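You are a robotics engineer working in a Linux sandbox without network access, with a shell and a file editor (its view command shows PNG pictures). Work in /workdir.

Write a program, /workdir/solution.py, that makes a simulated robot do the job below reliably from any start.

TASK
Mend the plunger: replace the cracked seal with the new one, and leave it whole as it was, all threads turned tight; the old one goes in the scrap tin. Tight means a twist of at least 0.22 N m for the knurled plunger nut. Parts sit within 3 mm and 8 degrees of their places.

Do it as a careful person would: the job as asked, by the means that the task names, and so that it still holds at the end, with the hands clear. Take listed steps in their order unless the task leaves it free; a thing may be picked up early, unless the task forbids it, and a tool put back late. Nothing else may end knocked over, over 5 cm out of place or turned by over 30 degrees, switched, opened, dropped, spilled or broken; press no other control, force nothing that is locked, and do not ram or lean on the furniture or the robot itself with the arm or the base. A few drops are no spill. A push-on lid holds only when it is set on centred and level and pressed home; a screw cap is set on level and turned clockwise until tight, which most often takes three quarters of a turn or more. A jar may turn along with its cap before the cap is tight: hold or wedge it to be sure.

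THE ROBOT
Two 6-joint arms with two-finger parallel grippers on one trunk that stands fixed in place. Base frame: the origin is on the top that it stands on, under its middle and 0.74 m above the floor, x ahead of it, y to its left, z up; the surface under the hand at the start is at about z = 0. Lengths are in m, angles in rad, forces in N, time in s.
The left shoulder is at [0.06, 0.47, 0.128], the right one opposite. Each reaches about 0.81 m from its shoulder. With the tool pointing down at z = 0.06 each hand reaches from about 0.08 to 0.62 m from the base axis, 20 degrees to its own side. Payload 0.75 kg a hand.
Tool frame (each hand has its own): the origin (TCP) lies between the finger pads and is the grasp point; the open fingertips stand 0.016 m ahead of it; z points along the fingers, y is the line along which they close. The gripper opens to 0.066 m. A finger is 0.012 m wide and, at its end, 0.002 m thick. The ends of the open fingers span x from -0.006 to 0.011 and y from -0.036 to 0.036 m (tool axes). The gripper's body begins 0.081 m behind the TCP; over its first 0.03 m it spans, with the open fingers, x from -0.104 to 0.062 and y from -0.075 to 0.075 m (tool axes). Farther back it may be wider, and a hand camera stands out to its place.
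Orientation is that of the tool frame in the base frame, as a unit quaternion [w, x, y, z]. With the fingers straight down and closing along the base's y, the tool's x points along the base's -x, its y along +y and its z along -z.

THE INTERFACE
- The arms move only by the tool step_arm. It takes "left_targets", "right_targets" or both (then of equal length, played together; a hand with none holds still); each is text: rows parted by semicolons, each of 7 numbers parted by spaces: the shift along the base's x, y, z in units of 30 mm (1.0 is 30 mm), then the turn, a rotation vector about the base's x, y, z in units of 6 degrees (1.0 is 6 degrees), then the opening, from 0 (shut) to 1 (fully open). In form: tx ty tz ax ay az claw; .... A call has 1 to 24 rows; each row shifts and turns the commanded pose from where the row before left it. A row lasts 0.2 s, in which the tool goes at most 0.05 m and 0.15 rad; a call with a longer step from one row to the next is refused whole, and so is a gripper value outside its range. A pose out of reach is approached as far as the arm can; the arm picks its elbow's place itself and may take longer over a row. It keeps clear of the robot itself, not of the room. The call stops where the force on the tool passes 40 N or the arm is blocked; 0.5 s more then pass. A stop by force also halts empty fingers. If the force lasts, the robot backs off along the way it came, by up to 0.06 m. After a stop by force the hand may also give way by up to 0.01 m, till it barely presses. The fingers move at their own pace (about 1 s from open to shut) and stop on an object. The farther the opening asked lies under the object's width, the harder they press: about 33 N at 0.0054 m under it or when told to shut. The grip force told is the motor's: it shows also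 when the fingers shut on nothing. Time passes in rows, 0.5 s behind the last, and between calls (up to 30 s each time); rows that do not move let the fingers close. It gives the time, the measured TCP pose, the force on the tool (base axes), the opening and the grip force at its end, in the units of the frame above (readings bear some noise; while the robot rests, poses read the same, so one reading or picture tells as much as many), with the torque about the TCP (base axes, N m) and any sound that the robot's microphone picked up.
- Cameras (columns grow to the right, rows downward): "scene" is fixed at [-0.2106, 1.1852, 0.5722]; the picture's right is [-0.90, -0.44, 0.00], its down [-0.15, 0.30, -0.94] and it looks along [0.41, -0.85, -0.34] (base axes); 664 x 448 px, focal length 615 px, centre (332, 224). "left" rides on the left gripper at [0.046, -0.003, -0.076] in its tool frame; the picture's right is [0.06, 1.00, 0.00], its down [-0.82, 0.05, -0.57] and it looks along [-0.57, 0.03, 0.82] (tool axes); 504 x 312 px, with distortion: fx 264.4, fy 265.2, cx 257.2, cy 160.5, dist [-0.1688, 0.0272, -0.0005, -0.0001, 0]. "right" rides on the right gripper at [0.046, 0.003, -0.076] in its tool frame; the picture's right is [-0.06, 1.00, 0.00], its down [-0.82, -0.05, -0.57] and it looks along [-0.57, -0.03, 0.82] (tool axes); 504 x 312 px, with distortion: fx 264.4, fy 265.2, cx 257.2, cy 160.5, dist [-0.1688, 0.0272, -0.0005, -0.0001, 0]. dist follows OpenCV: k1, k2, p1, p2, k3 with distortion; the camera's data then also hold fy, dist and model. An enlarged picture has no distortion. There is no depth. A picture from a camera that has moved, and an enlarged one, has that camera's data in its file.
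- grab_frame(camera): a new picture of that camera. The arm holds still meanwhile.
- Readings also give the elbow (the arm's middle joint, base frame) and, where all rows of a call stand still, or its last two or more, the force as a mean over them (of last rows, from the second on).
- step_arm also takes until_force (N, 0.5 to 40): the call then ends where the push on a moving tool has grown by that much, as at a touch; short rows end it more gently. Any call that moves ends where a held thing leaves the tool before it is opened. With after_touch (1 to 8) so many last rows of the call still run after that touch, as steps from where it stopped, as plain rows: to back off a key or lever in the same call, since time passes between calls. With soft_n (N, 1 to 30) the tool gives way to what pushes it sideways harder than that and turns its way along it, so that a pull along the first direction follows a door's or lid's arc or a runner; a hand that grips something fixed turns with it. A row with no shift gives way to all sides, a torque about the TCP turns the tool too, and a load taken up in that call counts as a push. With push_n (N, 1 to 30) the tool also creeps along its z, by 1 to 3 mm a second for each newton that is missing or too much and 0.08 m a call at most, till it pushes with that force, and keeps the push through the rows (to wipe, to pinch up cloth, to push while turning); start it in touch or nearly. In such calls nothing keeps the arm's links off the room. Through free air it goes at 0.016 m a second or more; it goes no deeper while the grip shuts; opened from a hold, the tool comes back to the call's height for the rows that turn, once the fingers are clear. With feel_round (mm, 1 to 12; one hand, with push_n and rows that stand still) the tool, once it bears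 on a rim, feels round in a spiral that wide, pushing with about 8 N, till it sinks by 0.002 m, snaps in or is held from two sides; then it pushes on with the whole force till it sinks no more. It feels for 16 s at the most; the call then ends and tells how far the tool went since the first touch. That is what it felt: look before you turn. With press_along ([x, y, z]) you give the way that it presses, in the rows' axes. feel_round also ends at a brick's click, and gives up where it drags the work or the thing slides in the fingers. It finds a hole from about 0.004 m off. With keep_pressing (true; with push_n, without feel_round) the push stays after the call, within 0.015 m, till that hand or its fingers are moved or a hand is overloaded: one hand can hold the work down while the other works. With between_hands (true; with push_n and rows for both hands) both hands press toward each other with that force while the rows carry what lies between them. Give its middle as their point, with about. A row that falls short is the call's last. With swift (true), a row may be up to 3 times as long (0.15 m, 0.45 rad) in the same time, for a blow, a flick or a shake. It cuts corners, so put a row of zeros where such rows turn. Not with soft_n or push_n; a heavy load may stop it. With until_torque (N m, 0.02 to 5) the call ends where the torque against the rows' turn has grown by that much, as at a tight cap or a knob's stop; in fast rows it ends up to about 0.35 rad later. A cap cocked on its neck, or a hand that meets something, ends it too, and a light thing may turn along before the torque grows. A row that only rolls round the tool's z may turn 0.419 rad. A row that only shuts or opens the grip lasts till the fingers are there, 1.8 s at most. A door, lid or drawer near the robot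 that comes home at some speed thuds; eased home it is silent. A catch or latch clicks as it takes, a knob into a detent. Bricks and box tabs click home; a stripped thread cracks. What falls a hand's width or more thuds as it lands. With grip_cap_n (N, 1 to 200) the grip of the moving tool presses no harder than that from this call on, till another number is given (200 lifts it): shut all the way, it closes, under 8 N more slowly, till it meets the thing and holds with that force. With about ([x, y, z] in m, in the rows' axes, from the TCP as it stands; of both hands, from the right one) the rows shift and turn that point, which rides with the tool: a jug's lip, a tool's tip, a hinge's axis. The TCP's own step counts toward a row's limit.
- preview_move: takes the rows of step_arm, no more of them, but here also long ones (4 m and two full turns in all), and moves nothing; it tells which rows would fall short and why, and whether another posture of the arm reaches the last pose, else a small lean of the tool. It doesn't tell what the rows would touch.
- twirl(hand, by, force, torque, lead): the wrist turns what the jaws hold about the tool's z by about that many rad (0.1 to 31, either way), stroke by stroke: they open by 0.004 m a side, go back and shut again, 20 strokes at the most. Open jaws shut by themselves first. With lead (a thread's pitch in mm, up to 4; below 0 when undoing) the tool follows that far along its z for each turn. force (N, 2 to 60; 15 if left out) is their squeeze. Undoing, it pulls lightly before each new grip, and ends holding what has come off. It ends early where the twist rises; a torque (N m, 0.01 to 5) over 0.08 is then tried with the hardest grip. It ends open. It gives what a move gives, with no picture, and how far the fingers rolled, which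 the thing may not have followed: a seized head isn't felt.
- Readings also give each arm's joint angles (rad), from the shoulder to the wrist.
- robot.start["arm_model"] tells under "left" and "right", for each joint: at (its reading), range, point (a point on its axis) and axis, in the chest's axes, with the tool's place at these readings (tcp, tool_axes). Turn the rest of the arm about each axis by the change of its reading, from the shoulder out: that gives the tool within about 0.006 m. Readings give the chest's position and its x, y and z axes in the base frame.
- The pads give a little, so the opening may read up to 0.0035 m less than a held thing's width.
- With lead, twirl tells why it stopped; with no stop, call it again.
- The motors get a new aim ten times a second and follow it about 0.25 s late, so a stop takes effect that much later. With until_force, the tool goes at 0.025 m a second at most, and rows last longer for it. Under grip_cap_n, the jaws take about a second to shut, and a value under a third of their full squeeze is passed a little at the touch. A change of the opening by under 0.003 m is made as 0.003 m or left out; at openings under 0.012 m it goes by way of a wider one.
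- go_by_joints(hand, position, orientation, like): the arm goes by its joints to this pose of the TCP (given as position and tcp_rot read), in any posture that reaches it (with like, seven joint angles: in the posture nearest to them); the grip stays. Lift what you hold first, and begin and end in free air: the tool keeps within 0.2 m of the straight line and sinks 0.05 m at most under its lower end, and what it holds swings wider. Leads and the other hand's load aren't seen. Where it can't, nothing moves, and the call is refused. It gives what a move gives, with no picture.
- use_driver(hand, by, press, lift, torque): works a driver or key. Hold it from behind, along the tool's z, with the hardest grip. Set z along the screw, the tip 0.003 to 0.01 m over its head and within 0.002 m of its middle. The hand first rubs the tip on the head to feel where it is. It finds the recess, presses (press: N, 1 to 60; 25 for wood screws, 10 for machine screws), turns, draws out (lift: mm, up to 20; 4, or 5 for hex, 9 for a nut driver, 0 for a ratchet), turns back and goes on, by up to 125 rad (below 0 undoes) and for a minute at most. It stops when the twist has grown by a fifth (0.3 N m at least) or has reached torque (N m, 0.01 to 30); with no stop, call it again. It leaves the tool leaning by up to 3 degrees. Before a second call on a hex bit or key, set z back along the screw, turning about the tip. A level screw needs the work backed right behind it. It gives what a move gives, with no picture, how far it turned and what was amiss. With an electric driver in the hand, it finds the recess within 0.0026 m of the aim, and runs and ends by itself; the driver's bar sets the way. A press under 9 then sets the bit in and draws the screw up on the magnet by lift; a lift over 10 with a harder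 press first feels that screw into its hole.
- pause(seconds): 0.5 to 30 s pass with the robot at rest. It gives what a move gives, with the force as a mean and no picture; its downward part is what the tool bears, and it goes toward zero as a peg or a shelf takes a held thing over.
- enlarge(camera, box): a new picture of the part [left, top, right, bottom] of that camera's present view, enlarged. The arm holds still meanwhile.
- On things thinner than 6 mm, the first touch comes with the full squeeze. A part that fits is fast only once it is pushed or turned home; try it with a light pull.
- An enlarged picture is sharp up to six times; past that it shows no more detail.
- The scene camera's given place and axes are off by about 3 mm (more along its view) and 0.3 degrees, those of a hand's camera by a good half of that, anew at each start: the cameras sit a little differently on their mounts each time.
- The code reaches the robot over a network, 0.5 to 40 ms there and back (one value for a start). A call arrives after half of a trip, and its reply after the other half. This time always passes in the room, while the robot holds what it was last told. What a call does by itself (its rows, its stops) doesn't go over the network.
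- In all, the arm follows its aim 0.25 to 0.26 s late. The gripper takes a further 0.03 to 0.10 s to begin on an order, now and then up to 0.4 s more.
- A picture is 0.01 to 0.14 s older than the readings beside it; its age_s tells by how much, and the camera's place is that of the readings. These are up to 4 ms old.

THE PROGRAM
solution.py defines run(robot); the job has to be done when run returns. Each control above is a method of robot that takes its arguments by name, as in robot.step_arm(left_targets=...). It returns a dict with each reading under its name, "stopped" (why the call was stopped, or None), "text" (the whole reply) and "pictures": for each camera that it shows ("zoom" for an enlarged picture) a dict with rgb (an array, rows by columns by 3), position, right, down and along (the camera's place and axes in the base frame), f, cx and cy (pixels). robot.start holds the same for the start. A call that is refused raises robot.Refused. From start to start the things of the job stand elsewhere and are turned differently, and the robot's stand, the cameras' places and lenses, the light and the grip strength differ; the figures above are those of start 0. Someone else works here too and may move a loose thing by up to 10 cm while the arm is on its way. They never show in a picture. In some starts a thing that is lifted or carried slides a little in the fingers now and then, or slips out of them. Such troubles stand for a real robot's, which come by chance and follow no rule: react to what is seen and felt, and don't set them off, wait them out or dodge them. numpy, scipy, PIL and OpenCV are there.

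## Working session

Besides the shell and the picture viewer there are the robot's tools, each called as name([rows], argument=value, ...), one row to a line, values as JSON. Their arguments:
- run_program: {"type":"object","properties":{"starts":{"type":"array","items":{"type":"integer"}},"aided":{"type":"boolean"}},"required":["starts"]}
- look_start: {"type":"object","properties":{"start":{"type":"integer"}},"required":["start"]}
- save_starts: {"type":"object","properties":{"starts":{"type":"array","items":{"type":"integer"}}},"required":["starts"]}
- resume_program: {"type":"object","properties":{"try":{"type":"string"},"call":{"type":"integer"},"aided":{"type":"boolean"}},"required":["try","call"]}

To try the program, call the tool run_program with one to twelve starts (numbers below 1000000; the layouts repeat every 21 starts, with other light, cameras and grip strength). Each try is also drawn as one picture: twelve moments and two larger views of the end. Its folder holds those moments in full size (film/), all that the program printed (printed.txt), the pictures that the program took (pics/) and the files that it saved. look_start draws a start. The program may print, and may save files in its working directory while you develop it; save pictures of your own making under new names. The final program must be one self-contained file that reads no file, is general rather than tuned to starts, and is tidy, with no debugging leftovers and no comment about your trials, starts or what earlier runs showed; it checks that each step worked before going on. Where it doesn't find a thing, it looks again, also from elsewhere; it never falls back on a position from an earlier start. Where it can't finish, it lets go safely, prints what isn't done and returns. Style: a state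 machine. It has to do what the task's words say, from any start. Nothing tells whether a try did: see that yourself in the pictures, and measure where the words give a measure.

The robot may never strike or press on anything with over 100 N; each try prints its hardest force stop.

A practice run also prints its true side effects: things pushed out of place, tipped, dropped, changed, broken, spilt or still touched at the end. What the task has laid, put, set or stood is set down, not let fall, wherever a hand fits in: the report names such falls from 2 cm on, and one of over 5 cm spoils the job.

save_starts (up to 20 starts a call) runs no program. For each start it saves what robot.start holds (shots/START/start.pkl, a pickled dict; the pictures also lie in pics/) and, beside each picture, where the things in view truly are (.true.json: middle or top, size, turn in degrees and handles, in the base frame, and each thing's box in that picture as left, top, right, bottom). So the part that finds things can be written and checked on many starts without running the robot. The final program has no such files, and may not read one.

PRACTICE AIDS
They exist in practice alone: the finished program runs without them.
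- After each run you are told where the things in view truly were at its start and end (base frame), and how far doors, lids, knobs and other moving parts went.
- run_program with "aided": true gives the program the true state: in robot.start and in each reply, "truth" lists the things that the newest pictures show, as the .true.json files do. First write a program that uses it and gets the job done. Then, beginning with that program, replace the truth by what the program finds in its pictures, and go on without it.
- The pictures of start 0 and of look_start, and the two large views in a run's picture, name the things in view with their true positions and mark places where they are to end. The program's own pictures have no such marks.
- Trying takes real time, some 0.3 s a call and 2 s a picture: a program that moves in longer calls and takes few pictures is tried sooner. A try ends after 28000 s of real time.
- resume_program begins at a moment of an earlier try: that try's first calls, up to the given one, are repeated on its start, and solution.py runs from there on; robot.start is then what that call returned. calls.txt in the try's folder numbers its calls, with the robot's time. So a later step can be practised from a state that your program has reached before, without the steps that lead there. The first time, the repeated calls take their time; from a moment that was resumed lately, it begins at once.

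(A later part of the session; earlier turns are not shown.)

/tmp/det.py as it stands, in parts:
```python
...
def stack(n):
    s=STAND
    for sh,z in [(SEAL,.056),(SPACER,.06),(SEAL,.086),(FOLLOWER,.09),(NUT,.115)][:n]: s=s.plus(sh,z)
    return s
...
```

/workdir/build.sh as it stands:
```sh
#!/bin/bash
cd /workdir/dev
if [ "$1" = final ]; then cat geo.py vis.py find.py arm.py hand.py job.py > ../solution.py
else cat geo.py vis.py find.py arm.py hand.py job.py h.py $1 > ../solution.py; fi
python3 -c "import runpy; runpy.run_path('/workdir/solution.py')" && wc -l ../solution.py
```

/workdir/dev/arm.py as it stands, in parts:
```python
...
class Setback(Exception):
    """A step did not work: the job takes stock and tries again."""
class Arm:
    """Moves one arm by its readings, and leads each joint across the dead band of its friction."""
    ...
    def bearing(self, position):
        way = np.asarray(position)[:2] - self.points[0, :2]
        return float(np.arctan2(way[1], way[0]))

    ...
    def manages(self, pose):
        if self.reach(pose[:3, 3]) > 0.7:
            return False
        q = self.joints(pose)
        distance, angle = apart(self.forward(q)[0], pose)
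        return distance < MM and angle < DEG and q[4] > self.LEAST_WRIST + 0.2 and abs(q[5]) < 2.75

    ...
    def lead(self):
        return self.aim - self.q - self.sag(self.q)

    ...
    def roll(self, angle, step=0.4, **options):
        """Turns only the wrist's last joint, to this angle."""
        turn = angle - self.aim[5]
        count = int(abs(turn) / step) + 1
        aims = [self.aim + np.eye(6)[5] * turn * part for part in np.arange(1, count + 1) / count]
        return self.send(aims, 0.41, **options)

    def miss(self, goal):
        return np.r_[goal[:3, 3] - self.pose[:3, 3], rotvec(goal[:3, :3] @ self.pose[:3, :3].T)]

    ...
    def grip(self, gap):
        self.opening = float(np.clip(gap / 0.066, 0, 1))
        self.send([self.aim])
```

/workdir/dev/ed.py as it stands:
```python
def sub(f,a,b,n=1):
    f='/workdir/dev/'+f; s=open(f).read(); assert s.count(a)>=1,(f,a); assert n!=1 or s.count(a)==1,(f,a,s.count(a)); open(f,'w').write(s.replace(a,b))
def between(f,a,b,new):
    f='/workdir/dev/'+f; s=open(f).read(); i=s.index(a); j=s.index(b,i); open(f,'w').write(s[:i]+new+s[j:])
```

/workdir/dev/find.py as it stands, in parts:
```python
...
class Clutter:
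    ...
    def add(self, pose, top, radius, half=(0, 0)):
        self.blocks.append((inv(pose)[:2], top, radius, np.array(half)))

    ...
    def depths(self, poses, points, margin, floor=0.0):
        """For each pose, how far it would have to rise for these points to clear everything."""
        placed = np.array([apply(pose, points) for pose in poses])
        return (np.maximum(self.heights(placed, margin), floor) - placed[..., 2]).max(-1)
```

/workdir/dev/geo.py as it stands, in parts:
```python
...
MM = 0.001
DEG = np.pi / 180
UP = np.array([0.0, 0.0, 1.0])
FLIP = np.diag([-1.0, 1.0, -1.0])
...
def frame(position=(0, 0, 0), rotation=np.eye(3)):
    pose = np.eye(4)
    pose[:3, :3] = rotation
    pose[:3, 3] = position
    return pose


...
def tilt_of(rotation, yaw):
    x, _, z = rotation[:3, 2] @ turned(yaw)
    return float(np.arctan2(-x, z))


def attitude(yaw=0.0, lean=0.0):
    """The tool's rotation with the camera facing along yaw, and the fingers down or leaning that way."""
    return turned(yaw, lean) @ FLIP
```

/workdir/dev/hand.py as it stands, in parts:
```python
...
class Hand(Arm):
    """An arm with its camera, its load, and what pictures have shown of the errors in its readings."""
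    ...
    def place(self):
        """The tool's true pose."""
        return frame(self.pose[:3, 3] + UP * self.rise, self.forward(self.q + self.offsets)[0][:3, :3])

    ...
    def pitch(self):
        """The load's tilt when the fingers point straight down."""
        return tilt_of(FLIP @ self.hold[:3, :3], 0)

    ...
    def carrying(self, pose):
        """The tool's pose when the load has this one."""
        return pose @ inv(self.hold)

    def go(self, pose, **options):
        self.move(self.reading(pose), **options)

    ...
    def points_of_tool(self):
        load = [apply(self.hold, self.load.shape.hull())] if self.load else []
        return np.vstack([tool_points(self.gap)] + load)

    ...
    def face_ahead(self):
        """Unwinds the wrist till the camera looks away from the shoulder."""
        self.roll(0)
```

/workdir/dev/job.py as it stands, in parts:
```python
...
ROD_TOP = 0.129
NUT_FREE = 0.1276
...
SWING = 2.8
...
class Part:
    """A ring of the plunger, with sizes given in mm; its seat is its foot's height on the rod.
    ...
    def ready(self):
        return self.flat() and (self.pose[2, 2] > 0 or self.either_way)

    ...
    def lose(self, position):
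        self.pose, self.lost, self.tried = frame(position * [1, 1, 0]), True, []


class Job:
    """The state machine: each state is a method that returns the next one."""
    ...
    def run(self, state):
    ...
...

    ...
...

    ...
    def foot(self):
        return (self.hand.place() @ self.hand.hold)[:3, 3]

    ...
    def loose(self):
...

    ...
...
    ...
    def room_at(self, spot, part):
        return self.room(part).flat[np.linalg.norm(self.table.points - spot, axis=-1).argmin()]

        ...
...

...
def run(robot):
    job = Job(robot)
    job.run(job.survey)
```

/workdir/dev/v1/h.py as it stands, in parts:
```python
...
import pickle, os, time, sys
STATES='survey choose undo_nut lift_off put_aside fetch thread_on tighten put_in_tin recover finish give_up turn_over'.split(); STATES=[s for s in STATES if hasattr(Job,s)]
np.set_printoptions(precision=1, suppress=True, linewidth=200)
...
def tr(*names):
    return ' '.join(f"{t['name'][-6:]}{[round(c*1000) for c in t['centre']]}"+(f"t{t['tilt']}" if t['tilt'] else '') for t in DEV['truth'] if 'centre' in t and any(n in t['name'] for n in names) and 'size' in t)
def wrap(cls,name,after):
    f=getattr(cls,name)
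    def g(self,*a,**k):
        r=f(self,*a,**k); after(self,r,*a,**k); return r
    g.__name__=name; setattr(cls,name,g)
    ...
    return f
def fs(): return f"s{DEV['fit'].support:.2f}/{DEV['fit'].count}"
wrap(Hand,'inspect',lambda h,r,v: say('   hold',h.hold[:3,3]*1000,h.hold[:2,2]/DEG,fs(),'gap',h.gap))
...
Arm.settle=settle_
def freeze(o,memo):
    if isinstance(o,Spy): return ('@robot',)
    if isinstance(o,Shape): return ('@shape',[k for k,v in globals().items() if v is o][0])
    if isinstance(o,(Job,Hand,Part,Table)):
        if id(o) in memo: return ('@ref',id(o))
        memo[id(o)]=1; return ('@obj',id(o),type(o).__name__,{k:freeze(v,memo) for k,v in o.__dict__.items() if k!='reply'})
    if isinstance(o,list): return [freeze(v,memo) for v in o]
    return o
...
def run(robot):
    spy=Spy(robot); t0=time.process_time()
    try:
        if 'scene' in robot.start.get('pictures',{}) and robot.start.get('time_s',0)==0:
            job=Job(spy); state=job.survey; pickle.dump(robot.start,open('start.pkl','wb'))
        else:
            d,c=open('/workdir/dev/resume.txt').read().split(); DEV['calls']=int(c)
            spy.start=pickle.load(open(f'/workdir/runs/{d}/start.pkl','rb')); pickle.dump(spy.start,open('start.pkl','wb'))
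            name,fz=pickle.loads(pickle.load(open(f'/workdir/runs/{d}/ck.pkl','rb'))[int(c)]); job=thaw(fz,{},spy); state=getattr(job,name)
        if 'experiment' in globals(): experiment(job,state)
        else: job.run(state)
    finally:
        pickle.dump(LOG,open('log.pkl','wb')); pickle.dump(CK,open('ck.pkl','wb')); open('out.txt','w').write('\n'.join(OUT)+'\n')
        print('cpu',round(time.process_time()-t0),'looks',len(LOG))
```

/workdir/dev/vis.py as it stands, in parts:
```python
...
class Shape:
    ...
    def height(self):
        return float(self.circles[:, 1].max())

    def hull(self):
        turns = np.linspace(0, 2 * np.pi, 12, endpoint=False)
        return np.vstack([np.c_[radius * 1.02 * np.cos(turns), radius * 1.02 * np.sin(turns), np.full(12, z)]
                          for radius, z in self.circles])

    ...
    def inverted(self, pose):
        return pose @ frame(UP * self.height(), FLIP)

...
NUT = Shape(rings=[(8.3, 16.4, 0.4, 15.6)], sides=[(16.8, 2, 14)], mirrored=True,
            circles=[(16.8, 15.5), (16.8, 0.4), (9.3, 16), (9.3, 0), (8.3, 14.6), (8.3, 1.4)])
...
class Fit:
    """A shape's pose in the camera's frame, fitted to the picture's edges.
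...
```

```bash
            if part.lost or not part.ready():
                self.part = part
                return self.search if part.lost else self.fetch
        if not in_order:
            return self.undo_nut if self.stack[-1] is self.nut else self.lift_off
        if wanted is self.old and not self.tight:
            return self.tighten
        self.part = wanted
        return self.finish if self.binned else self.fetch

    def search(self):
        """Looks over the table for the part in work, first round where it was last."""
        part, refuted = self.part, []
        near = part.spot()
        for hand, pose in self.viewpoints(near, (self.left, self.right)):
            self.use(hand)
            self.travel(pose)
            for seen in self.candidates(self.look(close=False), part):
                if all(np.linalg.norm(part.shape.spot(seen) - spot) > 0.02 for spot in refuted):
                    refuted.append(part.shape.spot(seen))
                    part.pose, part.lost = seen, False
                    if self.confirm(part, hand) is not None:
                        return self.choose
                    part.lose(near)
        raise Setback(f"the {part.name} is not to be seen within reach")

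    def undo_nut(self):
        """Turns the nut off its thread; the last stroke begins well before the end and goes past it."""
        hand, nut = self.use(self.left), self.nut
        self.part, self.tight = nut, False
        self.hover()
        for stroke in range(16):
            before = nut.height
            self.take_nut(-SWING)
            to_go = (NUT_FREE - (nut.height + before) / 2) / PITCH * 2 * np.pi
            off_thread = stroke % 4 == 3 and nut.height < nut.seat + 2 * MM
            turn = 2 * SWING if to_go < 3.8 else min(2 * SWING, to_go - 2.2)
            hand.roll(turn - SWING)
            nut.height = min(nut.height + turn / (2 * np.pi) * PITCH, NUT_FREE)
            if (to_go < 3.8 or off_thread) and self.nut_comes_off():
                self.stack.pop()
                hand.face_ahead()
                return self.choose
            hand.load = None
        raise Setback("the nut does not come off")

    def lift_off(self):
        hand, part = self.use(self.left), self.stack[-1]
        self.part = part
        hand.grip(part.neck[1] + 16 * MM)
        if not self.on_rod(self.hover(), part):
            raise Setback(f"the {part.name} does not show on the rod")
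        self.reach_for(around(self.on_axis(part.neck[0], part.pose)[:3, 3], self.at_rod(part)))
        hand.take(part)
        hand.go(hand.carrying(self.on_axis(ROD_TOP + 0.014)), pace=0.01, free=False)
        self.stack.pop()
        return self.choose

    def put_aside(self):
        """Sets the load down on a bare place, as near upright as the hand can turn it."""
        hand, part = self.hand, self.hand.load
        for _ in range(4):
            rest = self.plan_rest(self.free_spots(part))
            spot = part.shape.spot(rest)
            self.travel(frame(spot + UP * 0.095, attitude(np.arctan2(-rest[0, 1], rest[1, 1]))))
            self.look()
            if self.room_at(spot, part) > part.shape.radius() + 0.012:
                break
        self.set_down(self.plan_rest([(0, spot)]))
        self.confirm(part, hand)
        return self.choose

    def fetch(self):
        """Picks up the part in work; where its own hand cannot, the other one does and hands it on by the table."""
        part = self.part
        worker = self.worker(part)
        if part is self.old and self.tin is None and self.plan_grip(part, worker)[0] is worker:
            self.use(worker)
            self.find_tin()
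        grip = self.confirm(part, worker)
        if grip is None:
            part.lose(part.spot())
            return self.choose
        hand = self.hand
        part.tried.append(grip)
        self.reach_for(grip, height=2 * MM)
        hand.take(part)
        hand.lift(hand.place()[2, 3] + 0.03, pace=0.015, free=False)
        self.look()
        return self.choose

    def thread_on(self):
        """Brings the load's hole over the rod and lowers it to its seat, or the nut to its thread."""
        hand, part = self.hand, self.hand.load
        self.hover()
        for _ in range(6):
            if not self.line_up():
                return self.put_aside
            if self.start_nut() if part is self.nut else self.slip_over():
                break
            hand.go(hand.carrying(self.on_axis(ROD_TOP + 0.008, yaw=hand.yaw())), pace=0.01, free=False)
            hand.face_ahead()
        else:
            raise Setback(f"the {part.name} does not go onto the rod")
        if part is not self.nut:
            seat = self.on_axis(part.seat - 3 * MM, frame(self.foot() * [1, 1, 0]))
            hand.go(hand.carrying(seat), pace=0.01, free=False)
        part.height = max(part.seat, self.foot()[2])
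        self.stack.append(part)
        hand.release()
        if part is not self.nut and not self.on_rod(self.hover(), part):
            raise Setback(f"the {part.name} does not show on the rod")
        return self.choose

    def tighten(self):
        """Runs the nut down its thread; the last of the way goes in steps, with the twist read after each."""
        hand, nut = self.use(self.left), self.nut
        self.part = nut
        if apart(hand.place(), self.on_axis(nut.height))[0] > 0.03:
            self.hover()
        for _ in range(12):
            self.take_nut(SWING)
            hand.lift(hand.place()[2, 3] - 2 * MM, free=False)
            free = (nut.height - nut.seat) / PITCH * 2 * np.pi - 3.2
            stiff = free > 0.3 and hand.roll(max(SWING - free, -SWING), until_torque=BEARS)["stopped"]
            tight = not stiff and self.pull_tight()
            nut.height = max(nut.seat, nut.height - (SWING - hand.q[5]) / (2 * np.pi) * PITCH)
            hand.release()
            if tight or stiff:
                if not self.on_rod(self.hover(), nut):
                    raise Setback("the nut does not show on the rod")
                self.tight = tight and nut.seated()
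                return self.choose if nut.seated() else self.undo_nut
        return self.undo_nut

    def put_in_tin(self):
        hand, part = self.hand, self.hand.load
        if self.tin is None:
            self.find_tin()
        for _ in range(5):
            middle = self.tin[:3, 3]
            self.travel(frame(UP * 0.06) @ hand.carrying(self.plan_rest([(0, middle)])))
            if not self.sight_tin(self.look(close=False), self.tin):
                self.find_tin()
            elif np.linalg.norm(self.tin[:3, 3] - middle) < 0.012:
                break
        else:
            raise Setback("the scrap tin does not show from above")
        self.set_down(self.plan_rest([(0, self.tin[:3, 3] + UP * 4 * MM)]))
        self.binned = self.confirm(part, hand) is not None and self.in_tin(part)
        return self.choose

    def recover(self):
        """Gets the hand clear, and finds out whether the part in work is held, on the rod or lost."""
        hand, part = self.hand, self.part
        hand.note(self.robot.pause(seconds=1.0))
        place = hand.place()
        at_rod = hand.stand is not None and np.linalg.norm((place - hand.stand)[:2, 3]) < 0.04 and place[2, 3] > 0.06
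        if hand.load and not hand.holds():
            hand.load.lose(place[:3, 3])
        if not hand.holds() or not hand.load or hand.load in self.stack:
            hand.load = None
            hand.grip(0.066)
        hand.lift(max(place[2, 3], ROD_TOP + 0.05 if at_rod else 0.09), pace=0.015, free=False)
        if abs(hand.q[3]) < 0.2:
            hand.face_ahead()
        self.travel(self.outlook(hand, hand.bearing(place[:3, 3]), min(hand.reach(place[:3, 3]), 0.38)))
        hand.jump(hand.pose[:3, 3] + UP * 0.01)
        if self.left.stand is None:
            return self.survey
        if at_rod and part and not hand.load and (part.lost or part in self.stack):
            self.stack = [other for other in self.stack if other is not part] + [part]
            part.lost = not self.on_rod(self.hover(), part)
            if part.lost:
                self.stack.pop().lose(hand.stand[:3, 3])
        return self.choose

    def finish(self):
        self.retire()
        print("Done: the new seal is in, the nut is tight and the cracked seal lies in the tin.")

    def give_up(self):
        """Tells what is left to do, sets down what is held and takes the hand away."""
        undone = [f"fit the {part.name}" for part in self.mended if part not in self.stack]
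        undone += ["tighten the nut"] * (not self.tight) + ["put the cracked seal in the tin"] * (not self.binned)
        print("Not done:", ", ".join(undone))
        hand = self.hand
        if hand.load and hand.load not in self.stack and hand.holds():
            self.set_down(self.plan_rest(self.free_spots(hand.load)))
        hand.load = None
        hand.grip(0.066)
        self.retire()

    # ------------------------------------------------------------ sharing out the work

    def worker(self, part):
        return self.right if part is self.old else self.left

    def other(self, hand):
        return self.left if hand is self.right else self.right

    def travel(self, pose):
        self.hand.travel(pose, self.clutter())

    def retire(self):
        self.travel(frame(self.hand.rest, attitude()))

    def use(self, hand):
        """Makes this the working hand, with the other out of its way."""
        if hand is not self.hand:
            self.retire()
            self.hand = hand
        if hand.stand is None:
            self.find_stand()
        return hand

    # ------------------------------------------------------------ the plunger

    def stand(self):
        return self.hand.stand if self.hand.stand is not None else self.other(self.hand).stand

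    def plunger(self, parts):
        shape = STAND
        for part in parts:
            shape = shape.plus(part.shape, part.height)
        return shape

    def on_axis(self, height, base=None, yaw=None):
        """An upright pose at a height over the stand's middle or another base, turned away from the shoulder."""
        foot = (self.stand() if base is None else base)[:3, 3]
        return frame(foot + UP * height, turned(self.hand.bearing(self.stand()[:3, 3]) if yaw is None else yaw))

    def rod_lean(self, part):
        """The tool's lean at the rod: none, unless that is near the end of the arm's reach."""
        beyond = self.left.reach(self.stand()[:3, 3]) - 0.53
        return 0.0 if part is self.nut else float(np.clip(5 * beyond, 0, 0.25))

    def at_rod(self, part):
        return attitude(self.hand.bearing(self.stand()[:3, 3]), self.rod_lean(part))

    def foot(self):
        return (self.hand.place() @ self.hand.hold)[:3, 3]

    def sits_well(self):
        hand, part = self.hand, self.hand.load
        askew = abs(part.askew(hand.pitch() + self.rod_lean(part)))
        return hand.hold_seen and askew < (4.5 if part is self.nut else 13) * DEG

    # ------------------------------------------------------------ looking

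    def look(self, close=True):
        view = self.hand.look(close)
        self.table.note(view)
        return view

    def outlook(self, hand, bearing, reach):
        """A pose over the table, with the camera facing away from the shoulder."""
        return frame(hand.points[0] * [1, 1, 0] + turned(bearing) @ [reach, 0, 0.21], attitude(bearing))

    def facing(self, hand, point, distance):
        return self.outlook(hand, hand.bearing(point), np.clip(hand.reach(point) - distance, 0.18, 0.46))

    def viewpoints(self, near, hands):
        """Hands and their poses to search from, those that best show this point first."""
        clutter, options = self.clutter(tall=True), []
        for hand in hands:
            poses = [self.facing(hand, near, 0.15)]
            poses += [self.outlook(hand, bearing * DEG, reach) for bearing in range(-80, 81, 32) for reach in (0.18, 0.36)]
            for pose, depth in zip(poses, clutter.depths(poses, tool_points(0.066), 0)):
                ahead = apply(pose, [-0.15, 0, 0])
                cost = np.linalg.norm((ahead - near)[:2]) + 0.25 * (hand is not self.hand)
                options += [(cost, hand, pose)] * int(depth < 0)
        return [option[1:] for option in sorted(options, key=lambda option: option[0])]

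    def find_stand(self):
        """Looks for the stand's plate, from elsewhere when need be, and fits the whole stand there."""
        hand, known = self.hand, self.stand()
        near = np.array([0.4, 0.1, 0]) if known is None else known[:3, 3]
        poses = [None if known is None else self.facing(hand, near, 0.19)]
        poses += [pose for _, pose in self.viewpoints(near, [hand])]
        for count in range(10):
            pose = poses.pop(0) if poses else None
            if pose is not None:
                self.travel(pose)
            view = self.look(close=False)
            score, square = find_square(view, "grey", 0.07, 0.014)
            if score < 0.3:
                continue
            shape, spread = self.plunger(self.stack), [0.02, 0.02, 0.01, 0.06, 0.06, 0.1]
            fit = best_fit(view, shape, [inv(view.eye) @ square], spread, (0.03, 0.03), UP * 0.03)
            quarters = [fit.pose @ frame(rotation=turned(quarter * np.pi / 2)) for quarter in range(4)]
            fit = max((Fit(view, shape, pose, spread, 4, UP * 0.03) for pose in quarters), key=lambda fit: fit.support)
            if fit.support > (0.75 if count < 4 else 0.65) and fit.count > 300:
                return hand.learn(view, fit.pose)
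            if count % 2 == 0:
                poses.insert(0, self.facing(hand, square[:3, 3], 0.16))
        raise Setback("the stand is not to be seen")

    def sight(self, view):
        """Fits the stand near where it was last seen, leaving out the part in work."""
        hand = self.hand
        pose = inv(view.eye) @ hand.stand
        settled = [part for part in self.stack if part is not self.part]
        screens = [(part.shape, pose @ frame(UP * part.height)) for part in self.stack
                   if part is self.part and part is not hand.load]
        tilt = 0.004 if hand.load else 0.01
        fit = best_fit(view, self.plunger(settled), [pose], [5 * MM, 5 * MM, 3 * MM, tilt, tilt, 0.04],
                       (0.1, 0.1), UP * 0.14, screens)
        if fit.support < 0.62 or fit.count < 70:
            return False
        hand.learn(view, fit.pose)
        return True

    def hover(self):
        """Goes over the rod, makes sure of the stand's place from there and returns that picture."""
        hand = self.hand
        for _ in range(5):
            over = self.on_axis(ROD_TOP + 0.016)
            goal = hand.carrying(over) if hand.load else around(over[:3, 3] + UP * 9 * MM, self.at_rod(self.part))
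            if np.linalg.norm((hand.place() - over)[:2, 3]) < 0.015 and hand.place()[2, 3] < goal[2, 3] - 0.01:
                hand.lift(goal[2, 3], pace=0.02)
                if abs(hand.q[5]) > 0.3:
                    hand.face_ahead()
            self.travel(goal)
            view = self.look()
            if not self.sight(view):
                self.find_stand()
            elif apart(self.on_axis(ROD_TOP + 0.016), over)[0] < 0.012:
                return view
        raise Setback("the stand does not show from above")

    def on_rod(self, view, part):
        """Whether the picture shows a part on top of the others on the rod; notes how high."""
        stand = inv(view.eye) @ self.hand.stand
        heights = [part.height] + list(np.arange(part.seat, ROD_TOP + 2 * MM, 2 * MM))
        spread = [0.7 * MM, 0.7 * MM, 2 * MM, 0.01, 0.01, 1e-5]
        fit = best_fit(view, part.shape, [stand @ frame(UP * height) for height in heights], spread, (0.004, 0.004),
                       screens=[(self.plunger(self.stack[:-1]), stand)])
        if fit.support < 0.6 or fit.count < 30:
            return False
        part.pose = frame((view.eye @ fit.pose)[:3, 3])
        part.height = part.pose[2, 3]
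        return True

    def loose(self):
        return [part for part in self.mended + [self.old] if part not in self.stack and part is not self.hand.load]

    def colour_fits(self, view, part, pose):
        middle = UP * part.shape.height() / 2
        points = apply(inv(view.eye) @ pose, middle + 0.7 * (part.shape.hull() - middle))
        pixels = view.pixels(points)
        red, blue = np.median(view.sample(view.hues, pixels), axis=0)
        if part.shape is not SEAL:
            return (blue < -0.4) == (part.colour == "brass")
        return (red - blue > 0.6) == (part.colour == "orange")

    def mask_others(self, view, part):
        back = inv(view.eye)
        for other in self.loose():
            if other is not part and not other.lost:
                view.cover(apply(back @ other.pose, other.shape.hull()) , 0)
        for other in self.stack:
            view.cover(apply(back @ self.on_axis(other.height), other.shape.hull()), 0)

    def candidates(self, view, part):
        """Poses at which a wide picture seems to show a part, the likeliest first."""
        self.mask_others(view, part)
        plan = Plan(view, 0.012, [view.eye[:2, 3] - 0.45, view.eye[:2, 3] + 0.45], 0.06)
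        near = np.linalg.norm(plan.points[..., :2] - view.eye[:2, 3], axis=-1) < 0.42
        matches = []
        for point in plan.points[plan.seen & near & (plan.points[..., 0] < 0.57)]:
            found = find_shape(view, part.shape, part.shape.attitudes(), point * [1, 1, 0] + UP * 7 * MM, 0.036)
            matches += [match for match in found[:3] if self.colour_fits(view, part, match[1])][:1]
        matches.sort(key=lambda match: -match[0])
        fits = [fit_shape(view, part.shape, part.shape.spot(pose)) for _, pose in matches[:4]]
        fits = sorted((fit for fit in fits if fit and fit.support > 0.65), key=lambda fit: -fit.support)
        return [view.eye @ fit.pose for fit in fits[:2]]

    def locate(self, view, part):
        """Whether a close picture shows a loose part near where it was thought to be; notes how it lies."""
        shape = part.shape
        matches = find_shape(view, shape, [part.pose[:3, :3]], part.spot(), 0.04)
        if not matches:
            return False
        fit = Fit(view, shape, inv(view.eye) @ matches[0][1], [4 * MM] * 3 + [0.03, 0.03, 1e-5],
                  0.025 * view.focal[0], UP * shape.height() / 2)
        if fit.support < 0.8:
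            nearest = find_shape(view, shape, shape.attitudes(), part.spot(), 0.04)[0][1]
            fit = fit_shape(view, shape, shape.spot(nearest))
        if fit is None or fit.support < 0.62 or fit.count < 40 or not self.colour_fits(view, part, view.eye @ fit.pose):
            return False
        pose = view.eye @ fit.pose
        reversed_ = shape.mirrored and pose[:3, 2] @ part.pose[:3, 2] < -0.2
        part.pose = shape.inverted(pose) if reversed_ else pose
        return True

    def confirm(self, part, hand):
        """Looks at a loose part from just short of the grip on it, and returns that grip."""
        hand, grip = self.plan_grip(part, hand)
        for _ in range(4):
            if grip is None:
                break
            self.use(hand)
            if abs(hand.gap - part.grasp()[1] - 16 * MM) > 4 * MM:
                hand.grip(part.grasp()[1] + 16 * MM)
            self.travel(grip @ BACK_OFF)
            if not self.locate(self.look(), part):
                break
            before, (hand, grip) = grip, self.plan_grip(part, hand)
            if grip is not None and hand is self.hand and np.all(np.less(apart(grip, before), (0.012, 0.15))):
                return grip
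        part.lose(part.spot())
        return None

    def sight_tin(self, view, pose):
        """Fits the tin's rim near a pose; it counts only where that fixes the tin's place both ways."""
        fit = best_fit(view, TIN, [inv(view.eye) @ pose], [0.02, 0.02, 0.002, 0.01, 0.01, 0.15], (0.15, 0.15))
        if fit.support < 0.8 or fit.count < 30 or fit.doubt[:2].max() > 3 * MM:
            return False
        seen = view.eye @ fit.pose
        self.tin = frame(seen[:3, 3] * [1, 1, 0], turned(np.arctan2(seen[1, 0], seen[0, 0])))
        return True

    def spot_tin(self, view):
        score, square = find_square(view, "red", 0.065, 0.02)
        return score > 0.25 and self.sight_tin(view, square)

    def find_tin(self):
        near = np.array([0.35, -0.1, 0]) if self.tin is None else self.tin[:3, 3]
        for _, pose in self.viewpoints(near, [self.hand]):
            self.travel(pose)
            if self.spot_tin(self.look(close=False)):
                return
        raise Setback("the scrap tin is not to be seen")

    def in_tin(self, part):
        return self.tin is not None and np.abs(apply(inv(self.tin), part.spot())[:2]).max() < 0.05

    # ------------------------------------------------------------ room on the table

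    def clutter(self, leaving_out=None, tall=False):
        """The things to keep clear of; with tall, also the robot's own posts and the far edge of its room."""
        clutter, stand = Clutter(), self.stand()
        if stand is not None:
            clutter.add(stand, 0.0155, 0, (0.07, 0.07))
            clutter.add(stand, 0.056, 0.024)
            clutter.add(stand, ROD_TOP, 0.009)
            for part in self.stack:
                clutter.add(stand, part.height + part.shape.height(), part.shape.radius())
        for part in self.loose():
            if part is not leaving_out and not part.lost:
                top = apply(part.pose, part.shape.hull())[:, 2].max()
                clutter.add(frame(part.spot()), top, part.shape.radius() * (1 if part.flat() else 1.2))
        if self.tin is not None:
            for quarter in range(4):
                clutter.add(self.tin @ frame(rotation=turned(quarter * np.pi / 2)) @ frame([0.064, 0, 0]),
                            0.036, 0.003, (0, 0.064))
        if tall:
            for foot in (np.zeros(3), self.left.points[0], self.right.points[0]):
                clutter.add(frame(foot), 0.4, 0.06)
            clutter.add(frame([0.75, 0, 0]), 0.1, 0, (0.2, 1))
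        return clutter

    def room(self, part):
        taken = [(other.spot(), other.shape.radius()) for other in self.loose() if other is not part and not other.lost]
        return self.table.room(taken + [(self.stand()[:3, 3], 0.085)])

    def room_at(self, spot, part):
        return self.room(part).flat[np.linalg.norm(self.table.points - spot, axis=-1).argmin()]

    def free_spots(self, part):
        """Bare places within reach, with their costs; within both hands' reach if the part is to change hands."""
        points = self.table.points
        shared = self.worker(part) is not self.hand or part is self.old
        wish = np.array([0.2, -0.01, 0]) if shared else self.stand()[:3, 3] + [-0.16, 0.04, 0]
        cost = np.linalg.norm(points - wish, axis=-1) + 20 * np.maximum(0.05 - self.room(part), 0)
        cost += 20 * np.maximum(0.13 - points[..., 0], 0)
        for hand in (self.left, self.right) if shared else (self.hand,):
            cost += 20 * np.maximum(np.linalg.norm(points[..., :2] - hand.points[0, :2], axis=-1) - 0.53, 0)
        cost, points = cost[::3, ::3].ravel(), points[::3, ::3].reshape(-1, 3)
        order = cost.argsort()
        return [(cost[at], points[at]) for at in np.r_[order[:12], order[12:400:5]]]

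    def cheapest(self, hand, part, options):
        """Of options (cost, the tool's poses, result): the least cost, with what the tool would touch, and its result."""
        clutter, points = self.clutter(part, tall=True), tool_points(min(part.grasp()[1] + 16 * MM, 0.066))
        costs = [cost + 100 * max(0, clutter.depths(poses, points, 3 * MM).max()) for cost, poses, _ in options]
        for at in np.argsort(costs):
            if all(hand.manages(pose) for pose in options[at][1]):
                return costs[at], options[at][2]
        return np.inf, None

    def grips(self, hand, part):
        """Grips on a loose part: those cost least that lean little and let it be stood upright."""
        bearing, usual = hand.bearing(part.spot()), self.rod_lean(part) * (part is not self.old)
        along = np.arctan2(part.pose[1, 2], part.pose[0, 2])
        yaws = bearing + np.arange(-135, 136, 15) * DEG if part.flat() else along + np.array([0, np.pi])
        for yaw, lean in itertools.product(yaws, [usual, *LEANS]):
            grip = part.gripping(attitude(yaw, lean))
            pitch = tilt_of(part.pose[:3, :3], yaw) - lean
            cost = 0.3 * abs(lean - usual) + max(0, abs(part.askew(pitch + part.righting(pitch))) - 0.4)
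            cost += 0.02 * abs(wrap(yaw - bearing)) + 0.03 * abs(wrap(yaw - hand.yaw()))
            cost += 0.3 * sum(apart(grip, tried)[1] < 0.4 for tried in part.tried)
            yield cost, [grip, grip @ BACK_OFF], grip

    def plan_grip(self, part, hand):
        """The hand that is to take a loose part, this one if it can do so well, and its grip (None if out of reach)."""
        cost, grip = self.cheapest(hand, part, list(self.grips(hand, part)))
        if cost > 0.8:
            other = self.other(hand)
            other_cost, other_grip = self.cheapest(other, part, list(self.grips(other, part)))
            if other_cost + 0.8 < cost:
                return other, other_grip
        return hand, grip

    def plan_rest(self, spots):
        """The pose in which to let go of the load, at one of these spots (given with their costs).

        A part that is upside down is turned onto its side; one that would only fall back is set
        down as it is, where there is room to take it with the fingers leaning the other way.
        """
        hand, part = self.hand, self.hand.load
        pitch = hand.pitch()
        tilt = wrap(pitch + part.righting(pitch))
        hopeless = abs(part.askew(tilt)) > 110 * DEG
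        options = []
        for (cost, spot), turn in itertools.product(spots, np.array([0, -30, 30, -60, 60, -90, 90]) * DEG):
            yaw = hand.bearing(spot) + turn
            rest = part.shape.resting(spot, turned(yaw, np.pi if hopeless else tilt))
            poses = [hand.carrying(rest)] + [around(spot + UP * 0.012, attitude(yaw, LEANS[0]))] * int(hopeless)
            options.append((cost + 0.02 * abs(turn), poses, rest))
        rest = self.cheapest(hand, part, options)[1]
        return options[0][2] if rest is None else rest

    # ------------------------------------------------------------ handling

    def reach_for(self, pose, across=1.2 * MM, height=1.2 * MM):
        goal = self.hand.reading(pose)
        if np.linalg.norm(self.hand.miss(goal)[:3]) > 6 * MM:
            self.hand.move(goal, pace=0.015)
        self.hand.settle(goal, across, height)

    def set_down(self, rest):
        """Lowers the load onto the ground and lets go; it settles on the nearest of its faces."""
        hand, part = self.hand, self.hand.load
        pose, yaw = hand.carrying(rest), np.arctan2(-rest[0, 1], rest[1, 1])
        if np.any(np.greater(apart(pose, hand.place()), (0.1, 0.1))):
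            self.travel(frame(UP * 0.035) @ pose)
        hand.go(frame(UP * -4 * MM) @ pose, pace=0.012, free=False)
        hand.release()
        tilt = tilt_of(rest[:3, :3], yaw)
        settled = min((0, part.shape.lying, np.pi), key=lambda face: abs(face - abs(tilt)))
        part.pose = part.shape.resting(part.shape.spot(rest), turned(yaw, np.copysign(settled, tilt)))
        part.tried = []

    def line_up(self):
        """Brings the load's hole just over the rod's end and checks that in a picture, while it sits well."""
        hand = self.hand
        for _ in range(4):
            if not self.sits_well():
                break
            self.reach_for(hand.carrying(self.on_axis(ROD_TOP + 5 * MM)), 0.5 * MM)
            if not self.sight(self.look()):
                raise Setback("the stand does not show past the load")
            if np.linalg.norm((self.foot() - hand.stand[:3, 3])[:2]) < 0.9 * MM:
                break
        return self.sits_well()

    def slip_over(self):
        hand = self.hand
        for depth in (7 * MM, 11 * MM):
            hand.go(hand.carrying(self.on_axis(ROD_TOP - depth)), pace=0.004, free=False)
            if self.foot()[2] < ROD_TOP - 4 * MM:
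                return True
        return False

    def start_nut(self):
        """Sets the nut on the rod's end and gives it the first turn without letting go.

        A push then tells whether the thread has taken it: upside down, it just slides on.
        """
        hand = self.hand

        def at(height):
            return hand.carrying(self.on_axis(height, yaw=hand.yaw()))

        hand.roll(SWING)
        self.sight(self.look())
        self.reach_for(at(ROD_TOP + 3 * MM), 0.5 * MM)
        hand.go(at(NUT_FREE - 3 * MM), pace=0.004, free=False)
        stopped = hand.roll(-SWING, 0.3, until_torque=0.15)["stopped"]
        hand.go(at(NUT_FREE - 9 * MM), pace=0.004, free=False)
        seen = self.sight(self.look())
        off = self.foot() - self.on_axis(NUT_FREE)[:3, 3]
        if seen and off[2] < -5.5 * MM:
            hand.go(at(ROD_TOP + 0.012), pace=0.005, free=False)
            hand.face_ahead()
            hand.hold = hand.hold @ frame(UP * NUT.height(), FLIP)
            raise Setback("the nut is upside down")
        if seen and not stopped and np.linalg.norm(off[:2]) < 1.5 * MM and off[2] < 0.6 * MM:
            return True
        hand.roll(SWING)
        return False

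    def take_nut(self, angle):
        """With open jaws, turns the wrist to this angle; then grips the nut on the wrist's axis."""
        hand, nut = self.hand, self.nut
        hand.grip(nut.neck[1] + 16 * MM)
        hand.roll(angle)
        view = self.look()
        if not (self.sight(view) and self.on_rod(view, nut)):
            raise Setback("the nut does not show on the rod")
        self.reach_for(around(nut.pose[:3, 3], attitude(hand.yaw()), np.array([0.5, 0, 13.5]) * MM), 0.9 * MM)
        hand.take(nut)

    def nut_comes_off(self):
        """Lifts the nut a little and sees whether the stand has stayed behind."""
        hand = self.hand
        height, rise = hand.place()[2, 3], hand.rise
        hand.lift(height + 0.012, pace=0.006, free=False)
        if self.sight(self.look()) and self.foot()[2] > self.nut.height + 4 * MM:
            hand.lift(ROD_TOP + 0.032, pace=0.01)
            return True
        hand.rise = rise
        hand.lift(height, pace=0.006, free=False)
        return False

    def pull_tight(self):
        """Turns on till the twist reads tight, or has long been near that with the fingers sliding."""
        hand, twist, strain = self.hand, 0.0, 0.0
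        while hand.aim[5] > 0.01 - SWING and twist < TIGHT and strain < 0.8:
            twist = hand.roll(hand.aim[5] - (0.04 if twist > BEARS else 0.18))[hand.name + "_wrist_torque"][2]
            strain += max(0, twist - STRAINS)
        hand.roll(hand.q[5])
        return twist >= TIGHT or strain >= 0.8


def run(robot):
    job = Job(robot)
    job.run(job.survey)
E
sed -i '1s/^/import itertools\n\n/' geo.py; head -8 geo.py; grep -n "roll" ../runs/013_start1/out.txt | tail -32 | cut -c1-60 | awk '{printf "%s/%s ", $4,$6}'; echo; grep -n "roll" ../runs/013_start3/out.txt | tail -32 | cut -c1-60 | awk '{printf "%s/%s ", $4,$6}'
```

```text
import itertools

import cv2
import numpy as np
from scipy.ndimage import maximum_filter1d
from scipy.spatial.transform import Rotation

MM = 0.001
-2.79/0.08 1.22/0.06 1.03/0.07 0.85/0.03 0.67/0.04 0.49/0.06 0.3/0.07 0.13/0.07 -0.06/0.07 -0.23/0.12 -0.41/0.1 -0.59/0.06 -0.77/0.03 -0.94/0.08 -1.13/0.01 -1.31/0.1 -1.48/0.12 -1.66/0.23 -1.7/0.28 -1.73/0.37 -1.77/0.39 -1.81/0.43 -1.85/0.33 -1.89/0.38 -1.94/0.33 -1.98/0.28 -2.03/0.17 -2.07/0.13 -2.1/0.25 -2.13/0.31 -2.17/0.38 -2.17/-0.02 
-2.78/0.05 -2.78/0.08 -2.77/0.0 1.36/0.06 1.18/0.1 1.0/0.12 0.81/0.12 0.64/0.08 0.46/0.09 0.28/0.08 0.1/0.1 -0.08/0.1 -0.26/0.1 -0.44/0.14 -0.61/0.05 -0.79/0.07 -0.96/0.14 -1.14/0.28 -1.18/0.29 -1.22/0.28 -1.25/0.27 -1.3/0.27 -1.34/0.23 -1.39/0.12 -1.42/0.12 -1.46/0.2 -1.49/0.3 -1.53/0.33 -1.57/0.39 -1.61/0.39 -1.64/0.34 -1.64/-0.31 
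```

```bash
cd /workdir/dev && python3 - <<'E'
from ed import *
sub('job.py','''        if grip is None:
            part.lose(part.spot())
            return self.choose
''','''        if grip is None:
            return self.choose
''')
sub('job.py','''                    part.lose(near)
''','')
sub('job.py','other.shape.hull()) , 0)','other.shape.hull()), 0)')
sub('job.py','''        stopped = hand.roll(-SWING, 0.3, until_torque=0.15)["stopped"]
''','''        self.stack.append(self.nut)
        stopped = hand.roll(-SWING, 0.3, until_torque=0.15)["stopped"]
''')
sub('job.py','''        if seen and off[2] < -5.5 * MM:
            hand.go(at(ROD_TOP + 0.012), pace=0.005, free=False)
            hand.face_ahead()
            hand.hold = hand.hold @ frame(UP * NUT.height(), FLIP)
            raise Setback("the nut is upside down")
        if seen and not stopped and np.linalg.norm(off[:2]) < 1.5 * MM and off[2] < 0.6 * MM:
            return True
        hand.roll(SWING)
        return False
''','''        slid = seen and off[2] < -5.5 * MM
        taken = seen and not slid and not stopped and np.linalg.norm(off[:2]) < 1.8 * MM and off[2] < 0.6 * MM
        if not taken:
            hand.go(at(NUT_FREE - 3 * MM), pace=0.004, free=False)
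            hand.roll(SWING)
        self.stack.pop()
        if slid:
            hand.hold = NUT.inverted(hand.hold)
            raise Setback("the nut is upside down")
        return taken
''')
between('h.py',"STATES='survey","def tr(","""STATES='survey choose search undo_nut lift_off put_aside fetch thread_on tighten put_in_tin recover finish give_up'.split()
np.set_printoptions(precision=1, suppress=True, linewidth=200)
LOG=[]; OUT=[]; DEV=dict(calls=0,truth=[],t=0,state='',pic=None,cap=1000,job=None); CALLS=[]
class Cap(BaseException): pass
def say(*a):
    OUT.append(f"[{DEV['calls']} {DEV['t']:.0f}s] "+' '.join(str(x) for x in a))
class Spy:
    def __init__(s,robot): s.r=robot; s.start=robot.start; s.Refused=robot.Refused
    def __getattr__(s,n):
        def call(**k):
            if DEV['t']>DEV['cap']: raise Cap()
            DEV['calls']+=1
            r=getattr(s.r,n)(**k)
            if r.get('pictures'): DEV['pic']=list(r['pictures'].values())[0]; DEV['truth']=r.get('truth') or []
            DEV['t']=r.get('time_s',DEV['t'])
            ex=[l for l in r['text'].split('\\n') if 'ound' in l or 'stopped' in l]
            if ex and n!='enlarge' and n!='grab_frame': say('  !!',ex)
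            j=DEV['job']
            if j and n=='step_arm':
                h=j.hand.name; CALLS.append(f"[{DEV['calls']} {DEV['t']:.0f}s] {sys._getframe(2).f_code.co_name} {h[0]} rows {k[h+'_targets'].count(';')+1 if h+'_targets' in k else 0} {np.array(r[h+'_position'])*1000} q{np.round(r[h+'_joint angles'],2).tolist()} F{np.array(r[h+'_contact_force'])} gap {r[h+'_finger_gap']*1000:.1f} trim{j.hand.trim*1000}")
            return r
        return call
""")
between('h.py',"def fs():","def freeze(","""def note_fit(f,who):
    DEV['fit']=f
    if LOG and f is not None and hasattr(f,'marks'): LOG[-1]['fits'].append(dict(px=f.marks[0].astype(np.float32),found=f.found,pose=f.pose,start=f.prior,support=f.support,who=who))
_fs=fit_shape
def fit_shape(*a):
    f=_fs(*a); note_fit(f,'shape'); return f
_fi=Fit.__init__
def fi_(s,*a,**k):
    _fi(s,*a,**k)
    if sys._getframe(1).f_code.co_name=='locate': note_fit(s,'prior')
Fit.__init__=fi_
def fs(): return f"s{DEV['fit'].support:.2f}/{DEV['fit'].count}" if DEV.get('fit') else 's-'
def ax(j): return j.stand()[:3,3]
def tl(T): return f"t{np.degrees(np.arccos(np.clip(T[2,2],-1,1))):.0f}/{np.degrees(np.arctan2(T[1,2],T[0,2])):.0f}"
def tool(T): return f"{T[:3,3]*1000} yaw {np.degrees(np.arctan2(-T[0,1],T[1,1])):.0f} lean {np.degrees(tilt_of(T[:3,:3]@FLIP,np.arctan2(-T[0,1],T[1,1]))):.0f}"
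wrap(Hand,'inspect',lambda h,r,v: say('   hold',h.hold_seen,h.hold[:3,3]*1000,f'p{h.pitch()/DEG:.1f}',fs(),'gap',h.gap))
wrap(Job,'sight',lambda j,r,v: say('   sight',r,fs(),j.hand.stand[:2,3]*1000,'rise',round(j.hand.rise*1000,1),j.hand.offsets[3:]/DEG,*(['foot',(j.foot()-ax(j))*1000] if j.hand.load else []),tr('stand',j.part.name.split()[-1] if j.hand.load else 'zzz')))
wrap(Job,'on_rod',lambda j,r,v,p: say('   on_rod',p.name,r,(p.pose[:3,3]-ax(j))*1000,fs()))
def loc_(j,r,v,p):
    LOG[-1].update(part=p.name,result=r,part_pose=p.pose); say('   locate',p.name,r,p.spot()*1000,tl(p.pose),fs(),tr(p.name.split()[-1]))
wrap(Job,'locate',loc_)
_loc=Job.locate
def loc2(j,v,p): LOG[-1].update(prior=p.pose); return _loc(j,v,p)
Job.locate=loc2
def cand_(j,r,v,p):
    LOG[-1].update(part=p.name,cands=r,others=[(o.name,o.pose) for o in j.loose() if o is not p and not o.lost],stack=[(o.name,o.height) for o in j.stack]); say('   candidates',p.name,[f"{p.shape.spot(T)*1000}{tl(T)}" for T in r],tr(p.name.split()[-1]))
wrap(Job,'candidates',cand_)
wrap(Job,'plan_grip',lambda j,r,p,h: r[1] is not None and abs(r[1][2,2])>0.999 and r[0] is h or say('   plan_grip',r[0].name,None if r[1] is None else tool(r[1])))
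wrap(Job,'find_stand',lambda j,r: say('   find_stand',j.hand.name,j.hand.stand[:2,3]*1000,fs(),j.hand.offsets[3:]/DEG,round(j.hand.rise*1000,1),tr('stand')))
wrap(Job,'find_tin',lambda j,r: say('   find_tin',j.tin[:2,3]*1000,tr('tin')))
wrap(Job,'sight_tin',lambda j,r,*a: say('   sight_tin',r,fs(),DEV['fit'].doubt[:2]*1000,None if j.tin is None else j.tin[:2,3]*1000,tr('tin')))
_sd=Job.set_down
def sd_(j,rest):
    p=j.hand.load; say('   rest',p.shape.spot(rest)*1000,tl(rest),'tool',tool(j.hand.carrying(rest)),'room',round(j.room_at(p.shape.spot(rest),p)*1000)); _sd(j,rest)
Job.set_down=sd_
wrap(Job,'slip_over',lambda j,r: say('   slip_over',r,(j.foot()-ax(j))*1000,j.hand.lead()*1000))
wrap(Job,'start_nut',lambda j,r: say('   start_nut',r,(j.foot()-ax(j))*1000))
wrap(Job,'pull_tight',lambda j,r: say('   pull_tight',r))
wrap(Hand,'take',lambda h,r,p: say('   take',p.name,h.hold[:3,3]*1000,f'p{h.pitch()/DEG:.0f}',h.gap,h.reply[h.name+'_finger_force']))
_rel=Hand.release
def rel_(h):
    say('   release',h.load.name,h.load.shape.spot(h.place()@h.hold)*1000,tl(h.place()@h.hold),'lead',h.lead()*1000); _rel(h)
Hand.release=rel_
wrap(Arm,'roll',lambda h,r,*a,**k: h.gap<.04 and say('   roll',round(h.q[5],2),'T',r[h.name+'_wrist_torque'][2],h.place()[:3,3]*1000))
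_settle=Arm.settle
def settle_(h,goal,*a,**k):
    m=h.miss(goal)[:3]*1000; c=DEV['calls']; _settle(h,goal,*a,**k); say('   settle',m,'->',h.miss(goal)[:3]*1000,DEV['calls']-c)
Arm.settle=settle_
""")
sub('h.py',"""        if 'experiment' in globals(): experiment(job,state)
        else: job.run(state)
""","""        DEV['job']=job
        if 'experiment' in globals(): experiment(job,state)
        else: job.run(state)
    except Cap: print('CAPPED'); say('CAPPED')
""")
sub('h.py',"open('out.txt','w').write('\\n'.join(OUT)+'\\n')","open('out.txt','w').write('\\n'.join(OUT)+'\\n'); open('moves.txt','w').write('\\n'.join(CALLS)+'\\n')")
sub('h.py',"""+(f"t{t['tilt']}" if t['tilt'] else '')""","""+(f"t{t['tilt']}/{t.get('yaw')}" if t['tilt'] else '')""")
E
cat > exp9.py <<'E'

# saboteur: one part is turned upside down on the table, another is let fall
INVERT=set()
_askew,_ready=Part.askew,Part.ready
Part.askew=lambda p,t: wrap_(t-np.pi) if p.name in INVERT else _askew(p,t)
Part.ready=lambda p: p.pose[2,2]<-0.97 if p.name in INVERT else _ready(p)
def drop(job,rng):
    hand,part=job.hand,job.hand.load; S=job.stand()[:3,3]
    for _ in range(200):
        kind=rng.choice(['table','plate','board'],p=[.5,.3,.2])
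        a=rng.uniform(0,2*np.pi)
        spot={'table':np.array([rng.uniform(.16,.3),rng.uniform(0,.25),0]),'plate':S+0.055*np.array([np.cos(a),np.sin(a),0]),'board':np.array([rng.uniform(.28,.42),rng.uniform(.28,.4),0])}[kind]
        pose=frame(spot+UP*rng.uniform(.09,.15),attitude(hand.bearing(spot)+rng.choice([-1,1])*rng.uniform(.9,1.4),rng.uniform(45,85)*DEG))
        if hand.manages(pose) and job.clutter(tall=True).depths([pose],hand.points_of_tool(),0.01)[0]<-0.012: break
    say('DROP',part.name,kind,tool(pose)); job.travel(pose); hand.grip(.066); hand.grip(0)
    raise Setback('dropped by the harness')
def experiment(job,state):
    rng=np.random.default_rng(int(abs(job.left.q).sum()*1e4)+SEED)
    names=['nut','follower','upper seal','spacer','cracked seal']
    inv_=rng.choice(names[:3]+['none'],p=INVP); rest=[n for n in names if n!=inv_]; rng.shuffle(rest)
    todo=dict(invert={inv_},drop=set(rest[:NDROP+(inv_=='none')])); say('PLAN',todo); print('plan',todo)
    _choose=Job.choose
    def choose(j):
        p=j.hand.load
        if p and p.name in todo['invert']: todo['invert'].clear(); INVERT.add(p.name); say('INVERT',p.name)
        if p and p.name in todo['drop']: todo['drop'].discard(p.name); drop(j,rng)
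        for p in j.loose():
            if p.name in INVERT and not p.lost and p.ready():
                INVERT.clear(); say('INVERTED',p.name,tr(p.name.split()[-1])); p.lose(p.spot())
        return _choose(j)
    Job.choose=choose
    job.run(state)
SEED,NDROP,INVP=0,1,[.3,.25,.25,.2]
E
sed -i 's/^def wrap(cls,name,after):/def hook(cls,name,after):/; s/^wrap(/hook(/' h.py; sed -i 's/wrap_(/wrap(/' exp9.py; grep -n "wrap(" h.py; cd ..; ./build.sh exp9.py
```

```text
113:def state_wrap(name):
122:for _n in STATES: state_wrap(_n)
1761 ../solution.py
```

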